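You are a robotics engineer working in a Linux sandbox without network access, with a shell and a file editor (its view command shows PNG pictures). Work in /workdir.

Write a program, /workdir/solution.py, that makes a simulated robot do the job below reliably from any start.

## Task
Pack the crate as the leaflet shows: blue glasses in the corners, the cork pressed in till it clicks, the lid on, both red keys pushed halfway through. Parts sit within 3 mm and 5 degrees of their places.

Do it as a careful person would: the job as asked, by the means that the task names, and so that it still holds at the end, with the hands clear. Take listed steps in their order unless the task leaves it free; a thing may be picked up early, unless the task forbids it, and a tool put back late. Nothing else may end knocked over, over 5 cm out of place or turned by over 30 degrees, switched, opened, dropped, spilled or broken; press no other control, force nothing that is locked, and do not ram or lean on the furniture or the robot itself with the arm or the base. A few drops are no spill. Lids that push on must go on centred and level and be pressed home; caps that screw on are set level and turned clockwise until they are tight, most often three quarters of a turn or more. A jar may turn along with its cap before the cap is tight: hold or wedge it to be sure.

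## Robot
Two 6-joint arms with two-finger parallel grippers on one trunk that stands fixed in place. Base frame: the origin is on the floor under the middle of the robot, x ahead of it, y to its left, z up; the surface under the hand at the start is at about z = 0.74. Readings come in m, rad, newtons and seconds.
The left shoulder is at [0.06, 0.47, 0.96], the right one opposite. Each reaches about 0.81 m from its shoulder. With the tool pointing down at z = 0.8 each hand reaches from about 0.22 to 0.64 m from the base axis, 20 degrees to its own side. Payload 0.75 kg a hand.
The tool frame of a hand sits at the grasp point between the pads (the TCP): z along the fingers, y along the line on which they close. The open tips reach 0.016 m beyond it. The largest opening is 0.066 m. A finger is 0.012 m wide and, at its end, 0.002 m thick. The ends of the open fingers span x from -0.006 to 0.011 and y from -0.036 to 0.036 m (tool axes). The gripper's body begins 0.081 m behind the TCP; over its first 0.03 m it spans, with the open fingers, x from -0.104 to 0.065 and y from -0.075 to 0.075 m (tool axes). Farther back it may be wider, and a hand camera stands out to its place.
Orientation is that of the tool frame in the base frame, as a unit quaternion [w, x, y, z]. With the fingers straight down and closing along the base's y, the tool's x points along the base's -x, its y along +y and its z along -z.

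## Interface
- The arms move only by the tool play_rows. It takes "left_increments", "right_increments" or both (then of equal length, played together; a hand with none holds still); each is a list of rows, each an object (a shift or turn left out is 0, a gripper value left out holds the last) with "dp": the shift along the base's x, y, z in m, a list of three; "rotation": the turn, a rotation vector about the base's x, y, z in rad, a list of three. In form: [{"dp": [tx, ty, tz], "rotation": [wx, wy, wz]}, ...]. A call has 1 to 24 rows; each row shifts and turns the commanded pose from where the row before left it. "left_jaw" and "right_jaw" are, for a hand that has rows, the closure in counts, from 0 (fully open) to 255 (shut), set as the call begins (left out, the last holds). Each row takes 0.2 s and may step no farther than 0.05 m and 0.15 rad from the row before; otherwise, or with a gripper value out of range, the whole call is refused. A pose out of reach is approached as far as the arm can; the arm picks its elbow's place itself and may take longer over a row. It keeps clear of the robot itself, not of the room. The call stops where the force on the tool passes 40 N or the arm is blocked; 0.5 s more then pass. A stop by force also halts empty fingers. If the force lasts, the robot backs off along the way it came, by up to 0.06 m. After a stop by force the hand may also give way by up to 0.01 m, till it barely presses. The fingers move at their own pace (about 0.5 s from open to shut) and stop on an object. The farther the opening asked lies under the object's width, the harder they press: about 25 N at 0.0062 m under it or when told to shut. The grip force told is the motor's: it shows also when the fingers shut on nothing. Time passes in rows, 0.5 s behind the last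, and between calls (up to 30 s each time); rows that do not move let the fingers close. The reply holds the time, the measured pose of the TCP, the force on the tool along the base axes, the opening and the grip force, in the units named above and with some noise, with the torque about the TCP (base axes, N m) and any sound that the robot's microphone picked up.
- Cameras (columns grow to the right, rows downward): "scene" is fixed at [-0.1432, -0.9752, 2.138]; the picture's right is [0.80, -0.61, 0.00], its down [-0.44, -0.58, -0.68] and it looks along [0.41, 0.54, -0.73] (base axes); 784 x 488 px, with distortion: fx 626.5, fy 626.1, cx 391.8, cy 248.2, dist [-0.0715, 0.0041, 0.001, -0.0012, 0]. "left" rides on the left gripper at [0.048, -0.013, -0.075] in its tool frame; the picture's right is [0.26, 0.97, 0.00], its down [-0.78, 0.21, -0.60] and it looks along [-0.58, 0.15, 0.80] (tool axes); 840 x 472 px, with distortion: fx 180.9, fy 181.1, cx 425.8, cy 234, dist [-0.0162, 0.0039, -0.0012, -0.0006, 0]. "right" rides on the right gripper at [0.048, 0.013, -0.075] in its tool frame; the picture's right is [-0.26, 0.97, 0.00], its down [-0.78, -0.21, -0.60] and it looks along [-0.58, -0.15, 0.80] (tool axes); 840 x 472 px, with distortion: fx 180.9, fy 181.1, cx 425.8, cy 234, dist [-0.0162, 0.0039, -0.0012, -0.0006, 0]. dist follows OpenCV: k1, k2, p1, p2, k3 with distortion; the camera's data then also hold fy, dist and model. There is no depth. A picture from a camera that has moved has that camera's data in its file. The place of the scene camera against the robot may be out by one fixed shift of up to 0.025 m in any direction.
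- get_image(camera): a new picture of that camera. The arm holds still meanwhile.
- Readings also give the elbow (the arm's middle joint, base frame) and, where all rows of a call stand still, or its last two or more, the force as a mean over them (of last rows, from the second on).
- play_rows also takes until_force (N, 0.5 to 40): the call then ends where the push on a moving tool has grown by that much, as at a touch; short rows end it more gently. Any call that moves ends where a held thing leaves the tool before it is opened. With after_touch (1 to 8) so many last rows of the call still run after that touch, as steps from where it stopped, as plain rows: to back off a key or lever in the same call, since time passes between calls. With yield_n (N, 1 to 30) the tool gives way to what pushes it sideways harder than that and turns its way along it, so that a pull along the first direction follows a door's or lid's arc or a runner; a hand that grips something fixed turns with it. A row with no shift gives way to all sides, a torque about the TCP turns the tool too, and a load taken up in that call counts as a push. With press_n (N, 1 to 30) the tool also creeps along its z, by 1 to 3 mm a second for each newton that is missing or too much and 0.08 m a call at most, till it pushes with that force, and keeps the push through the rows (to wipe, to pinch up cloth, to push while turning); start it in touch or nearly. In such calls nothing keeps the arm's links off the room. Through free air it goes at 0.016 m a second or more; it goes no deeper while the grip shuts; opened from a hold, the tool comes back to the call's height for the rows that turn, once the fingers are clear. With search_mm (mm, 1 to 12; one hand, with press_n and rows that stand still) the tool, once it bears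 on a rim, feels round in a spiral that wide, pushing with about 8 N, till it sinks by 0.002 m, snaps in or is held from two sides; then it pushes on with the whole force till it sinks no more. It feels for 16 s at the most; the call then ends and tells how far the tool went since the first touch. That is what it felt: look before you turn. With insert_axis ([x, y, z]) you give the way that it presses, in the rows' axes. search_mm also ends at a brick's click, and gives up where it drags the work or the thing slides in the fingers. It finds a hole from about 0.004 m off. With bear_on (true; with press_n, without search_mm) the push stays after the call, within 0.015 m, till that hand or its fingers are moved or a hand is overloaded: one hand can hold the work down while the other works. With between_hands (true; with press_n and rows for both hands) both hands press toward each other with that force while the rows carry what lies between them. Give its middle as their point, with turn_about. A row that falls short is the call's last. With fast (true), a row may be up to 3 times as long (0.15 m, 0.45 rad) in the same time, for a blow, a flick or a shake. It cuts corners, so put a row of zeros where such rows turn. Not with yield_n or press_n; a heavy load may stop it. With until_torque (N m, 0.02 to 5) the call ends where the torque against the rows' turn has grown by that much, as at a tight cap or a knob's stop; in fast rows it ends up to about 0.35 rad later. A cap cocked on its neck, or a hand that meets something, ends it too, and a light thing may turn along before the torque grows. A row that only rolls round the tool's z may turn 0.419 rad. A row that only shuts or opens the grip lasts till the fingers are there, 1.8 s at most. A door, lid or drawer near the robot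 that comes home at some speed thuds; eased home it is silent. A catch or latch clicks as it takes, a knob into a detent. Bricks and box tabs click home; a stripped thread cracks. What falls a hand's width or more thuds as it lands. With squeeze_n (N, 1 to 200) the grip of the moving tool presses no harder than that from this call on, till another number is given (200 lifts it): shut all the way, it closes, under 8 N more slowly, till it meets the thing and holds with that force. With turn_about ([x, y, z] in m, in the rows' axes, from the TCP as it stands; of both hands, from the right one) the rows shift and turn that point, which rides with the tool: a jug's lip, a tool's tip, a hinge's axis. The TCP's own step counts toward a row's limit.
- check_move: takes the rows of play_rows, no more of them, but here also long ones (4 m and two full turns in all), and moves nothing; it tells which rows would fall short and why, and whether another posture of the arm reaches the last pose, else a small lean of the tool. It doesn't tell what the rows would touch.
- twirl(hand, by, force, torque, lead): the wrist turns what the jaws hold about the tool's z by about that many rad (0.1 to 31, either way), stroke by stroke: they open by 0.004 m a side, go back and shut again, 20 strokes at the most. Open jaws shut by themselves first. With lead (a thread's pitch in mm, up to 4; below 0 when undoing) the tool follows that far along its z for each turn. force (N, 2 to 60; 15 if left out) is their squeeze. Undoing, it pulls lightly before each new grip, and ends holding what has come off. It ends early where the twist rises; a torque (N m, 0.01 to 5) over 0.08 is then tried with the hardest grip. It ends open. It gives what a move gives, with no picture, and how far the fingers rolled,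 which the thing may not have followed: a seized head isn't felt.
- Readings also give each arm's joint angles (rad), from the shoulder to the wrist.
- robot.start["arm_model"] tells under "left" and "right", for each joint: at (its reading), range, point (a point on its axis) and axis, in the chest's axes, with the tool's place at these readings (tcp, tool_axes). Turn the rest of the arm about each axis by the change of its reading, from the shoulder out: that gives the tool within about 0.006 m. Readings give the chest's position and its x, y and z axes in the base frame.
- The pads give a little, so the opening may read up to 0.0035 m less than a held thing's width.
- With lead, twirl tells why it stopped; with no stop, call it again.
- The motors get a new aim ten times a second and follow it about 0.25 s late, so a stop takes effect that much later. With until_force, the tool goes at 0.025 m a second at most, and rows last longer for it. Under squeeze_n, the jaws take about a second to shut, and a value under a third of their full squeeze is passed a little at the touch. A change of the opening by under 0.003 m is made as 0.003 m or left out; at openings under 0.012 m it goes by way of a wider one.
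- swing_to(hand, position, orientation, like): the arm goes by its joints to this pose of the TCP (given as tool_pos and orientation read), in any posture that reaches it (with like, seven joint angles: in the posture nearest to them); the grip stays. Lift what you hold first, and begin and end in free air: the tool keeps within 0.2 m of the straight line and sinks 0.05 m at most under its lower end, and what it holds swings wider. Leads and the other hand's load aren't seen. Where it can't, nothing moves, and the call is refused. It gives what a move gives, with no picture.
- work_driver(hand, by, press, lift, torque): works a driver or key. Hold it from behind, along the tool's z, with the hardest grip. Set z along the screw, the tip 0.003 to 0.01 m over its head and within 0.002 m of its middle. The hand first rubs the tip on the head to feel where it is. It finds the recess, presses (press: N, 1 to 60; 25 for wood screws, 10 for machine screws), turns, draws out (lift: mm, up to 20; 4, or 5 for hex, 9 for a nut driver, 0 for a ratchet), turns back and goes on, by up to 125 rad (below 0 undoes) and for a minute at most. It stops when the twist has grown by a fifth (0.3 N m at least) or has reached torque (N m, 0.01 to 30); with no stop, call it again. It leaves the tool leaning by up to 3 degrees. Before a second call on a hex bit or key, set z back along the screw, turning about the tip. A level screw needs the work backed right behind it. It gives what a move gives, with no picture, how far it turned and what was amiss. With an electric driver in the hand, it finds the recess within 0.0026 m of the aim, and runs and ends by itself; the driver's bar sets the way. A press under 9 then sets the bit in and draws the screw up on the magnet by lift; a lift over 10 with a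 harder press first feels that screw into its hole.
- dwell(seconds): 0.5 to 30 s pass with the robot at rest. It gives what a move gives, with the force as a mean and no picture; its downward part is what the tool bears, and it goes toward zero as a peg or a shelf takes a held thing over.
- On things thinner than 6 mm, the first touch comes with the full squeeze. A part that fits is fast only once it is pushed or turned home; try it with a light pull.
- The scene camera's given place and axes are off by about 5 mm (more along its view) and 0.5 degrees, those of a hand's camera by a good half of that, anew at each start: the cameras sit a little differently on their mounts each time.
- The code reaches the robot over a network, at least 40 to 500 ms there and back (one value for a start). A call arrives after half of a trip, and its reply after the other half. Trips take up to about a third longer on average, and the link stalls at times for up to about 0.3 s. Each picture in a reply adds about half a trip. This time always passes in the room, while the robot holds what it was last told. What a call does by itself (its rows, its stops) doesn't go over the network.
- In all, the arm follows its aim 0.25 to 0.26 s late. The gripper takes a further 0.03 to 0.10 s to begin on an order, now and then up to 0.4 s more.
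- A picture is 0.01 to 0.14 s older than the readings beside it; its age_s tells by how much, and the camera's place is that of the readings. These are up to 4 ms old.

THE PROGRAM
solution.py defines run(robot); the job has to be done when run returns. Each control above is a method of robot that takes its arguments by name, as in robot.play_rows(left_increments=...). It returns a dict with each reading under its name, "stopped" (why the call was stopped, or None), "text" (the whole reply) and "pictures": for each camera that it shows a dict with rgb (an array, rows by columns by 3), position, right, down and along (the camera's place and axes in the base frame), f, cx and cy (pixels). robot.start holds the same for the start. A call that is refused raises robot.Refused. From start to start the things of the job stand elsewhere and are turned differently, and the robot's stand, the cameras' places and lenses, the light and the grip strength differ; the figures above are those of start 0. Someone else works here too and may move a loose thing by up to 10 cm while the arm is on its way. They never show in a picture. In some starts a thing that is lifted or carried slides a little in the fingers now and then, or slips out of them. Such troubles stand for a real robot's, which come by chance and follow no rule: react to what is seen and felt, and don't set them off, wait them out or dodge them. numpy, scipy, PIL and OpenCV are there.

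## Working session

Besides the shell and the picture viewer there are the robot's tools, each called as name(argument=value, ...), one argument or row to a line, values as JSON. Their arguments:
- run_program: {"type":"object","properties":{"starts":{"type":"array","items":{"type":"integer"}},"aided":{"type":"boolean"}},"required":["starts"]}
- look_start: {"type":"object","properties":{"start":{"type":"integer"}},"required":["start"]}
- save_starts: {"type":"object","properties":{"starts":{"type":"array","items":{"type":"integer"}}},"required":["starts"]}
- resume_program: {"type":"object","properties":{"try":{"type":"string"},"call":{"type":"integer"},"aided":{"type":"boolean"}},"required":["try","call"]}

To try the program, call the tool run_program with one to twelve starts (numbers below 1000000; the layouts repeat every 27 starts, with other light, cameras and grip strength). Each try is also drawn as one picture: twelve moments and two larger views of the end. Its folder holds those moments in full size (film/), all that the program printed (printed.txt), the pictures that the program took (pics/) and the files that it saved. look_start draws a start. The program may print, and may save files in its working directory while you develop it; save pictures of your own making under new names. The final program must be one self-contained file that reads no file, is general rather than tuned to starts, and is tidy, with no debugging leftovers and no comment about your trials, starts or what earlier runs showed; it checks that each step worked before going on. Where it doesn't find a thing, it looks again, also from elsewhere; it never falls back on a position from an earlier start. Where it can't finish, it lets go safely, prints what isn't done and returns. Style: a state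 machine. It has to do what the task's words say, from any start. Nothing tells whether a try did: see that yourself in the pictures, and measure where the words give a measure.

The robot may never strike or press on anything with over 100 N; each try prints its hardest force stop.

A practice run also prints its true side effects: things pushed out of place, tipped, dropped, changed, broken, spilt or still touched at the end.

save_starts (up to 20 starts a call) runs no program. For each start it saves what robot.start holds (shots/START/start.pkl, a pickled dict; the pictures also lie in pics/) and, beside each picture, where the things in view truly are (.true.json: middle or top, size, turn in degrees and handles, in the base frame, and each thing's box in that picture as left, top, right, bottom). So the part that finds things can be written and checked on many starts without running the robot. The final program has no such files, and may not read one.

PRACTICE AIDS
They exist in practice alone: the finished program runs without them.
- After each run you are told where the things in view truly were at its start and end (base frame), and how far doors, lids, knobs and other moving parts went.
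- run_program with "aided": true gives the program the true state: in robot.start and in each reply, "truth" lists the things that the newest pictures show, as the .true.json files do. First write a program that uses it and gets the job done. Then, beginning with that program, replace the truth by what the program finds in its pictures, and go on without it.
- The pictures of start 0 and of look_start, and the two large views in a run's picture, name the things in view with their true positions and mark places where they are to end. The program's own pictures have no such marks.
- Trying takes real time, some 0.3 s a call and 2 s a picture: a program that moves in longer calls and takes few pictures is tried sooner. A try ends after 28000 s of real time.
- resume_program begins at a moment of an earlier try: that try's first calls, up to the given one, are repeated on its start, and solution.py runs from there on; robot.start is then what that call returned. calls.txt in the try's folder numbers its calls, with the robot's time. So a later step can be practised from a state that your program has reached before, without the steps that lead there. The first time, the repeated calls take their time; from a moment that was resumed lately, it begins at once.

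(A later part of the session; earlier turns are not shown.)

```bash
cd /workdir && ls && wc -l src/*.py && ls dev && ls runs | tail -30
```

```text
bak
build.py
dev
pics
runs
shots
solution.py
src
start0
v
    95 src/a_head.py
   106 src/b_shape.py
   260 src/c_view.py
   119 src/d_models.py
   225 src/e_arm.py
    67 src/f_calib.py
   265 src/g_world.py
   302 src/h_plan.py
   225 src/i_scout.py
   466 src/j_job.py
  2130 total
__pycache__
c1.py
c2.py
cal8.pkl
d1.py
d2.py
d3.py
e1.py
e2.py
ed.py
g1.py
g2.py
k1.py
k2.py
k3.py
l1.py
l2.py
lib.py
m1.py
m2.py
m3.py
m4.py
m5.py
mode.py
old_job.py
p1.py
p2.py
p3.py
pics.py
poses1.pkl
poses2.pkl
q1.py
q2.py
q3.py
q4.py
q5.py
q6.py
rp.py
s1.py
sheet.py
spy.py
t1.py
t10.py
t11.py
t12.py
t13.py
t14.py
t15.py
t16.py
t17.py
t18.py
t2.py
t3.py
t4.py
t5.py
t6.py
t7.py
t8.py
t9.py
util.py
x0.py
x1.py
x2.py
x3.py
012_start0
012_start5
013_start0
013_start2
013_start4
013_start5
014_start0
014_start10
014_start13
014_start2
015_start0
015_start1
015_start17
015_start20
016_start0
016_start10
016_start17
016_start9
017_start41
017_start42
017_start43
017_start45
017_start46
017_start47
017_start48
017_start49
017_start50
017_start51
017_start52
017_start53
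```

```bash
cd /workdir && cat src/a_head.py src/b_shape.py src/c_view.py
```

```text
"""Packs the crate of the cordial set as its leaflet shows."""
from collections import namedtuple
from copy import copy
from functools import cached_property, lru_cache
from itertools import chain, product

import cv2
import numpy as np
from scipy.optimize import least_squares
from scipy.spatial import ConvexHull, cKDTree
from scipy.spatial.transform import Rotation

MM = 1e-3
DEG = np.pi / 180
TABLE = 0.74
HANDS = ("left", "right")
EX, EY, EZ = np.eye(3)


class Trouble(Exception):
    """A step did not work; the state machine decides what follows."""


# ---------------------------------------------------------------- geometry


def turn(vector):
    """Rotation matrix of a rotation vector."""
    return cv2.Rodrigues(np.asarray(vector, float))[0]


def turn_of(matrix):
    """Rotation vector of a rotation matrix."""
    return Rotation.from_matrix(matrix[:3, :3]).as_rotvec()


def frame(position=(0, 0, 0), rotation=None):
    pose = np.eye(4)
    pose[:3, 3] = position
    if rotation is not None:
        pose[:3, :3] = rotation
    return pose


def flat(x, y, z=TABLE, yaw=0.0):
    """Pose of an upright thing."""
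    return frame((x, y, z), turn(yaw * EZ))


def inverse(pose):
    back = pose[:3, :3].T
    return frame(-back @ pose[:3, 3], back)


def apply(pose, points):
    return np.asarray(points) @ pose[:3, :3].T + pose[:3, 3]


def nudge(step):
    """Pose of six numbers: a shift and a rotation vector."""
    return frame(step[:3], turn(step[3:6]))


def shifted(pose, shift):
    return frame(pose[:3, 3] + shift, pose[:3, :3])


def difference(pose, other):
    """Shift and turn, in the outer axes, that lead from `other` to `pose`."""
    return np.r_[pose[:3, 3] - other[:3, 3], turn_of(pose[:3, :3] @ other[:3, :3].T)]


def stepped(pose, step):
    """The pose after a shift and a turn about its own origin, in the outer axes."""
    return frame(pose[:3, 3] + step[:3], turn(step[3:6]) @ pose[:3, :3])


def yaw_of(pose):
    return np.arctan2(pose[1, 0], pose[0, 0])


def tilt_of(pose):
    return np.arccos(np.clip(pose[2, 2], -1, 1))


def wrap(angle, period=2 * np.pi):
    return (angle + period / 2) % period - period / 2


def unit(vector):
    return vector / np.maximum(np.linalg.norm(vector, axis=-1, keepdims=True), 1e-12)


def size(vector):
    return float(np.linalg.norm(vector))
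# ---------------------------------------------------------------- shapes


def box(xs, ys, zs):
    return np.array(list(product(xs, ys, zs)), float)


def loop(points):
    return [(a, b) for a, b in zip(points, [*points[1:], points[0]])]


def rectangle(x, y, z, centre=(0, 0)):
    return [(centre[0] + a * x, centre[1] + b * y, z) for a, b in ((1, 1), (-1, 1), (-1, -1), (1, -1))]


def circle(radius, z, count=24):
    angles = np.arange(count) * 2 * np.pi / count
    return np.c_[radius * np.cos(angles), radius * np.sin(angles), np.full(count, z)]


def stack(*loops):
    """The edges of a solid through loops with equally many corners."""
    return [edge for points in loops for edge in loop(points)] + [pair for a, b in zip(loops, loops[1:]) for pair in zip(a, b)]


class Shape:
    """A rigid thing, given in millimetres: convex solids, and the edges that show in a picture."""

    def __init__(self, solids, edges=(), opaque=True):
        self.corners = [np.array(solid, float) * MM for solid in solids]
        self.hulls = [ConvexHull(corners) for corners in self.corners]
        faces = [np.unique(hull.equations.round(7), axis=0) for hull in self.hulls]
        most = max(len(f) for f in faces)
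        self.faces = np.array([f[np.arange(most) % len(f)] for f in faces])
        self.edges = np.array(edges, float).reshape(-1, 2, 3) * MM
        self.opaque = opaque
        self.vertices = np.concatenate(self.corners)
        self.low, self.high = self.vertices.min(0), self.vertices.max(0)
        self.middle = (self.low + self.high) / 2
        self.radius = np.linalg.norm(self.vertices - self.middle, axis=1).max()

    def outline(self, eye):
        """The edges to look for from a point of view."""
        return self.edges

    def hides(self, eye, points, margin):
        """Which of the points are out of sight behind the solids, grown by the margin."""
        rays, middle = points - eye, self.middle - eye
        nearest = (rays @ middle / (rays * rays).sum(1)).clip(0, 1)
        close = np.linalg.norm(nearest[:, None] * rays - middle, axis=1) < self.radius + abs(margin)
        if close.any():
            normals, offsets = self.faces[..., :3], self.faces[..., 3]
            start = normals @ eye + offsets - margin
            slope = (rays[close] @ normals.reshape(-1, 3).T).reshape(-1, *start.shape)
            crossing = -start / np.where(np.abs(slope) < 1e-12, 1e-12, slope)
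            entry = np.where(slope < 0, crossing, 0).max(2).clip(0)
            leave = np.where(slope >= 0, crossing, 1).min(2).clip(max=1)
            close[close] = (entry < leave).any(1)
        return close

    def distance(self, points):
        """A lower bound of each point's distance from the solids; negative inside."""
        heights = (points @ self.faces[..., :3].reshape(-1, 3).T).reshape(len(points), *self.faces.shape[:2])
        return (heights + self.faces[..., 3]).max(2).min(1)

    @cached_property
    def wire(self):
        """Points every few millimetres along the creases of the solids."""
        points = [self.vertices]
        for hull in self.hulls:
            for face, (corners, beside) in enumerate(zip(hull.simplices, hull.neighbors)):
                for k, other in enumerate(beside):
                    if other > face and hull.equations[face, :3] @ hull.equations[other, :3] < 0.99:
                        a, b = hull.points[np.delete(corners, k)]
                        points.append(np.linspace(a, b, int(size(b - a) / (5 * MM)) + 2)[1:-1])
        points = np.concatenate(points)
        return points[np.unique((points / (2 * MM)).round(), axis=0, return_index=True)[1]]

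    @cached_property
    def cloud(self):
        """Points spread through the solids, and points spread round them."""
        random = np.random.default_rng(0)
        inner = random.uniform(self.low, self.high, (3000, 3))
        rim = 4 * MM + 0.15 * self.radius
        outer = random.uniform(self.low - rim, self.high + rim, (600, 3))
        return inner[self.distance(inner) < -0.5 * MM][:70], outer[self.distance(outer) > 0]


class Round(Shape):
    """A thing turned on a lathe: runs of (radius, height) that each make a convex solid, and rings."""

    def __init__(self, runs, rings, opaque=True):
        solids = [np.concatenate([circle(*point, 12) for point in run]) for run in runs]
        super().__init__(solids, [edge for ring in rings for edge in loop(circle(*ring))], opaque)
        self.flanks = np.array([pair for run in runs for pair in zip(run, run[1:])], float) * MM

    def outline(self, eye):
        radii, heights = self.flanks[..., 0], self.flanks[..., 1]
        taper = (radii[:, 1] - radii[:, 0]) / (heights[:, 1] - heights[:, 0])
        cosine = (radii[:, 0] + taper * (eye[2] - heights[:, 0])) / max(size(eye[:2]), 1e-6)
        radii = radii * (abs(cosine) < 1)[:, None]
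        sides = []
        for sign in (-1, 1):
            angle = (np.arctan2(eye[1], eye[0]) + sign * np.arccos(cosine.clip(-1, 1)))[:, None]
            sides.append(np.dstack([radii * np.cos(angle), radii * np.sin(angle), np.where(radii > 0, heights, self.middle[2])]))
        return np.concatenate([self.edges, *sides])
# ---------------------------------------------------------------- pictures


Tint = namedtuple("Tint", "hue width saturation value")


class Picture:
    """Colours, and the fields that are worked out from them."""

    def __init__(self, colour):
        self.colour = colour

    def sample(self, pixels, image=None):
        """Colours at an array of rows by columns of pixels."""
        pixels = pixels.astype(np.float32)
        image = self.colour if image is None else image
        return cv2.remap(image, pixels[..., 0], pixels[..., 1], cv2.INTER_LINEAR, borderMode=cv2.BORDER_REPLICATE)

    @lru_cache(maxsize=12)
    def stain(self, tint):
        """How much each pixel has a tint, from 0 to 1."""
        hue, saturation, value = cv2.split(cv2.cvtColor(self.colour, cv2.COLOR_RGB2HSV))
        match = np.minimum.reduce([(tint.width - abs(wrap(hue - tint.hue, 360))) / (0.4 * tint.width),
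                                   (saturation - tint.saturation) / 0.12, (value - tint.value) / 0.04])
        return (match + 0.5).clip(0, 1).astype(np.float32)

    @lru_cache(maxsize=40)
    def grain(self, blur):
        """The direction of the picture's edges as a doubled angle, blurred."""
        if blur:
            return cv2.GaussianBlur(self.grain(0), (0, 0), blur) * max(1.0, 0.8 * blur)
        level = cv2.transform(self.colour, np.array([[1 / 3, 1 / 3, 1 / 3, 0.12]]))
        dx, dy = (cv2.Sobel(self.colour, -1, *order, scale=1 / 8) for order in ((1, 0), (0, 1)))
        xx, yy, xy = (cv2.transform(both, np.ones((1, 3))) for both in (dx * dx, dy * dy, dx * dy))
        return np.dstack([xx - yy, 2 * xy]) / (xx + yy + (0.05 * level) ** 2)[..., None]


class View(Picture):
    """A picture with its lens. `pose` is the camera's place, as well as it is known."""

    def __init__(self, data):
        self.rgb = np.asarray(data["rgb"])
        self.focal = np.array([data["f"], data.get("fy", data["f"])], float)
        self.centre = np.array([data["cx"], data["cy"]], float)
        self.lens = np.array(data.get("dist", np.zeros(5)), float)
        u, _, v = np.linalg.svd(np.array([data["right"], data["down"], data["along"]], float).T)
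        self.pose = frame(data["position"], u @ v)
        self.limits = np.array(self.rgb.shape[1::-1]) - 1
        self.screens = []
        super().__init__(self._balanced())

    def _balanced(self):
        """The picture scaled so that the room's grey is neutral and 0.5 bright."""
        colour = self.rgb.astype(np.float32)
        few = colour[::6, ::6].reshape(-1, 3)
        grey = np.ones(3)
        for spread in (0.3, 0.2, 0.12):
            scaled = few / grey * grey.mean()
            top = scaled.max(1) + 1
            plain = scaled[top - scaled.min(1) < spread * top]
            if len(plain) > 50:
                light = plain.sum(1)
                low, high = np.percentile(light, (60, 90))
                grey = plain[(light >= low) & (light <= high)].mean(0) * grey / grey.mean()
        return cv2.GaussianBlur(colour * (0.5 / grey).astype(np.float32), (0, 0), 0.6)

    def project(self, points):
        """Pixels of points given in the camera's axes."""
        depth = np.maximum(points[..., 2], 1e-4)
        x, y = (points[..., 0] / depth).clip(-4, 4), (points[..., 1] / depth).clip(-4, 4)
        k1, k2, p1, p2, k3 = self.lens.tolist()
        r2 = x * x + y * y
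        radial = 1 + r2 * (k1 + r2 * (k2 + r2 * k3))
        u = x * radial + 2 * p1 * x * y + p2 * (r2 + 2 * x * x)
        v = y * radial + p1 * (r2 + 2 * y * y) + 2 * p2 * x * y
        return np.stack([u * float(self.focal[0]) + float(self.centre[0]), v * float(self.focal[1]) + float(self.centre[1])], -1)

    def pixels(self, points):
        """Pixels of points given in the room's axes."""
        return self.project(apply(inverse(self.pose), points))

    def rays(self, pixels):
        """Lines of sight in the camera's axes."""
        matrix = np.array([[self.focal[0], 0, self.centre[0]], [0, self.focal[1], self.centre[1]], [0, 0, 1]])
        pixels = np.asarray(pixels, float).reshape(-1, 1, 2)
        plain = cv2.undistortPointsIter(pixels, matrix, self.lens, None, None, (3, 30, 1e-8))[:, 0]
        return np.c_[plain, np.ones(len(plain))]

    def on_level(self, pixels, height):
        """Where lines of sight meet a level plane."""
        rays = self.rays(pixels) @ self.pose[:3, :3].T
        return self.pose[:3, 3] + rays * (height - self.pose[2, 3]) / np.minimum(rays[:, 2:], -1e-6)

    def shows(self, points, others=()):
        """Which points, in the camera's axes, lie in the picture and not behind the hands or other shapes."""
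        pixels = self.project(points)
        good = (points[:, 2] > 0.01) & (pixels >= 3).all(1) & (pixels <= self.limits - 3).all(1)
        for shapes, margin in ((self.screens, 1.2 * MM), (others, -0.25 * MM)):
            for shape, pose in shapes:
                back = inverse(pose)
                good[good] = ~shape.hides(back[:3, 3], apply(back, points[good]), margin)
        return good


class Trace:
    """Points along the visible edges of a shape in one view, and the picture's edges near them."""

    def __init__(self, view, shape, seen, others=(), spacing=5.0):
        """`seen` is the shape's pose in the camera's axes; `others` are shapes with such poses."""
        self.view, self.shape = view, shape
        eye = inverse(seen)[:3, 3]
        edges = shape.outline(eye)
        lengths = np.linalg.norm(edges[:, 1] - edges[:, 0], axis=1)
        ranges = np.linalg.norm(edges.mean(1) - eye, axis=1)
        counts = np.clip(np.round(lengths / ranges * view.focal[0] / spacing), lengths > 0, 40).astype(int)
        index = np.repeat(np.arange(len(edges)), counts)
        share = np.concatenate([(np.arange(n) + 0.5) / n for n in counts])
        points = edges[index, 0] + share[:, None] * (edges[index, 1] - edges[index, 0])
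        good = view.shows(apply(seen, points), others)
        if shape.opaque:
            good[good] = ~shape.hides(eye, points[good], -0.25 * MM)
        self.index, self.share, self.points = index[good], share[good], points[good]
        self.ahead = self.points + 0.5 * MM * unit(edges[self.index, 1] - edges[self.index, 0])
        self.count = len(self.points)

    def locate(self, seen):
        self.origin = self.view.project(apply(seen, self.points))
        self.tangent = unit(self.view.project(apply(seen, self.ahead)) - self.origin)
        self.normal = self.tangent[:, ::-1] * (1, -1)

    def scores(self, poses, blur):
        """How well the picture's edges run along the points, for many poses at once."""
        pixels = self.view.project(spread_out(poses, np.r_[self.points, self.ahead]))
        origin = pixels[:, :self.count]
        along = unit(pixels[:, self.count:] - origin)
        grain = self.view.sample(origin, self.view.grain(blur))
        match = grain[..., 0] * (along[..., 1] ** 2 - along[..., 0] ** 2) - grain[..., 1] * 2 * along[..., 0] * along[..., 1]
        return (match.clip(-0.2, 0.8) * ((origin > 0) & (origin < self.view.limits)).all(2)).mean(1)

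    def search(self, seen, reach):
        """Finds the steps of colour that lie across each point, within reach."""
        self.locate(seen)
        offsets = np.arange(-reach - 1.5, reach + 1.6, 0.5)
        line = self.origin[:, None] + offsets[:, None] * self.normal[:, None]
        profile = sum(self.view.sample(line + k * self.tangent[:, None]) for k in (-1.5, -0.5, 0.5, 1.5)) / 4
        slope = np.linalg.norm(profile[:, 2:] - profile[:, :-2], axis=2)
        before, here, after = slope[:, :-2], slope[:, 1:-1], slope[:, 2:]
        strength = here / (profile[:, 2:-2].mean(2) + 0.12)
        strength = np.where((here >= before) & (here > after), strength**2 / (strength**2 + 0.07**2), 0)
        spots = offsets[2:-2] + 0.25 * (before - after) / np.minimum(before - 2 * here + after, -1e-9)
        best = np.argsort(-strength, axis=1)[:, :6]
        self.spots = np.take_along_axis(spots, best, 1).clip(-reach - 1, reach + 1)
        self.strength = np.take_along_axis(strength, best, 1)
        self.strength[self.strength < 0.08] = 0
        self.weight = np.ones(self.count)
        for a, b in cKDTree(self.origin).query_pairs(3.5):
            gap = abs((self.origin[a] - self.origin[b]) @ self.normal[a])
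            if self.index[a] != self.index[b] and 0.4 < gap < 2.2 and abs(self.tangent[a] @ self.tangent[b]) > 0.9:
                self.weight[[a, b]] = 0.15

    def offsets(self, seen):
        return ((self.view.project(apply(seen, self.points)) - self.origin) * self.normal).sum(1)

    def pull(self, offsets, width):
        """For each point, how far the likely step lies from it, and how sure that is."""
        gaps = self.spots - offsets[:, None]
        odds = self.strength * np.exp(-0.5 * (gaps / width) ** 2)
        total = odds.sum(1)
        return (odds * gaps).sum(1) / (total + 1e-9), self.weight * total / (total + 0.15)


class Patch:
    """Points that should have a shape's tint in one view, and points round it that should not."""

    def __init__(self, view, shape, tint, seen, others=()):
        self.view, self.image = view, view.stain(tint)
        inner, outer = shape.cloud
        eye = inverse(seen)[:3, 3]
        outer = outer[~shape.hides(eye, eye + 3 * (outer - eye), 0.006 * size(eye))][:70]
        self.inner, self.outer = (points[view.shows(apply(seen, points), others)] for points in (inner, outer))
        self.share = len(self.inner) / len(inner)

    def means(self, poses):
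        """The mean tint inside and outside, for many poses at once."""
        return [self.view.sample(self.view.project(spread_out(poses, points)), self.image).mean(1)
                if len(points) > 3 else np.zeros(len(poses)) for points in (self.inner, self.outer)]


def spread_out(poses, points):
    """The points under each of many poses."""
    return (points @ poses[:, :3, :3].transpose(0, 2, 1) + poses[:, None, :3, 3]).astype(np.float32)


def hunt(sights, spread, tint=None, count=500):
    """Searches for the six numbers x at which shapes best match pictures; gives a few, best first.

    A sight is (view, shape, outer, inner, others): the shape's pose in the camera's axes is outer x inner.
    """
    random = np.random.default_rng(count)
    traces = [(Trace(view, shape, outer @ inner, others, 9.0), outer, inner) for view, shape, outer, inner, others in sights]
    traces = [entry for entry in traces if entry[0].count >= 3]
    patches = [(Patch(view, shape, tint, outer @ inner, others), outer, inner) for view, shape, outer, inner, others in sights if tint]
    steps = random.normal(size=(2 * count, 6)) * spread
    steps[0] = 0
    for blur, shrink, colour in ((4, 0.35, 0.6), (2.5, 0.17, 0.4), (1.6, 0.08, 0.3), (1.1, 0, 0.2)):
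        moves = np.tile(np.eye(4), (len(steps), 1, 1))
        moves[:, :3, :3], moves[:, :3, 3] = Rotation.from_rotvec(steps[:, 3:]).as_matrix(), steps[:, :3]
        score = -0.002 * ((steps / spread) ** 2).sum(1)
        for trace, outer, inner in traces:
            score += trace.scores(outer @ moves @ inner, blur) * trace.count / sum(t.count for t, _, _ in traces)
        for patch, outer, inner in patches:
            inside, outside = patch.means(outer @ moves @ inner)
            score += colour * (inside - 0.7 * outside) * patch.share / (sum(p.share for p, _, _ in patches) + 1e-6)
        best = steps[np.argsort(-score)[:count // 20]]
        steps = np.r_[best, best[random.integers(len(best), size=count)] + random.normal(size=(count, 6)) * spread * shrink]
    return best


class Fit:
    """Fits numbers, each with a prior spread about zero, so that shapes lie on a picture's edges.

    `scene(x)` lists (view, shape, pose in that camera's axes, other shapes that may hide it).
    """

    def __init__(self, scene, spread, start=None):
        self.scene, self.spread = scene, np.array(spread, float)
        self.x = np.zeros(len(self.spread)) if start is None else np.array(start, float)
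        self.support, self.count, self.supports = 0.0, 0, []
        self.covariance = np.diag(self.spread**2)

    def refine(self, reaches=(6, 3)):
        for reach in reaches:
            parts = self.scene(self.x)
            traces = [Trace(view, shape, seen, others) for view, shape, seen, others in parts]
            used = [k for k, trace in enumerate(traces) if trace.count >= 3]
            if not used:
                self.support, self.count, self.supports, self.traces = 0.0, 0, [0.0] * len(parts), traces
                return self
            for k in used:
                traces[k].search(parts[k][2], reach)

            def offsets(x):
                now = self.scene(x)
                return [traces[k].offsets(now[k][2]) for k in used]

            base = np.concatenate(offsets(self.x))
            slopes = np.array([(np.concatenate(offsets(self.x + step)) - base) * 100 for step in np.diag(self.spread) / 100]).T
            for width in np.geomspace(max(reach / 2, 0.8), max(reach / 8, 0.6), 7):
                pulls = [traces[k].pull(offset, width) for k, offset in zip(used, offsets(self.x))]
                gaps, weights = (np.concatenate(part) for part in zip(*pulls))
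                weighted = slopes.T * weights / (1.5 * width) ** 2
                normal = weighted @ slopes + np.eye(len(self.x))
                self.x = self.x + self.spread * np.linalg.solve(normal, weighted @ gaps - self.x / self.spread)
        self.covariance = np.linalg.inv(normal) * np.outer(self.spread, self.spread)
        self.supports = [0.0] * len(parts)
        for k, (_, weight) in zip(used, pulls):
            self.supports[k] = weight.sum() / traces[k].weight.sum()
        self.traces, self.count = traces, len(weights)
        self.support = weights.sum() / sum(traces[k].weight.sum() for k in used)
        return self
```

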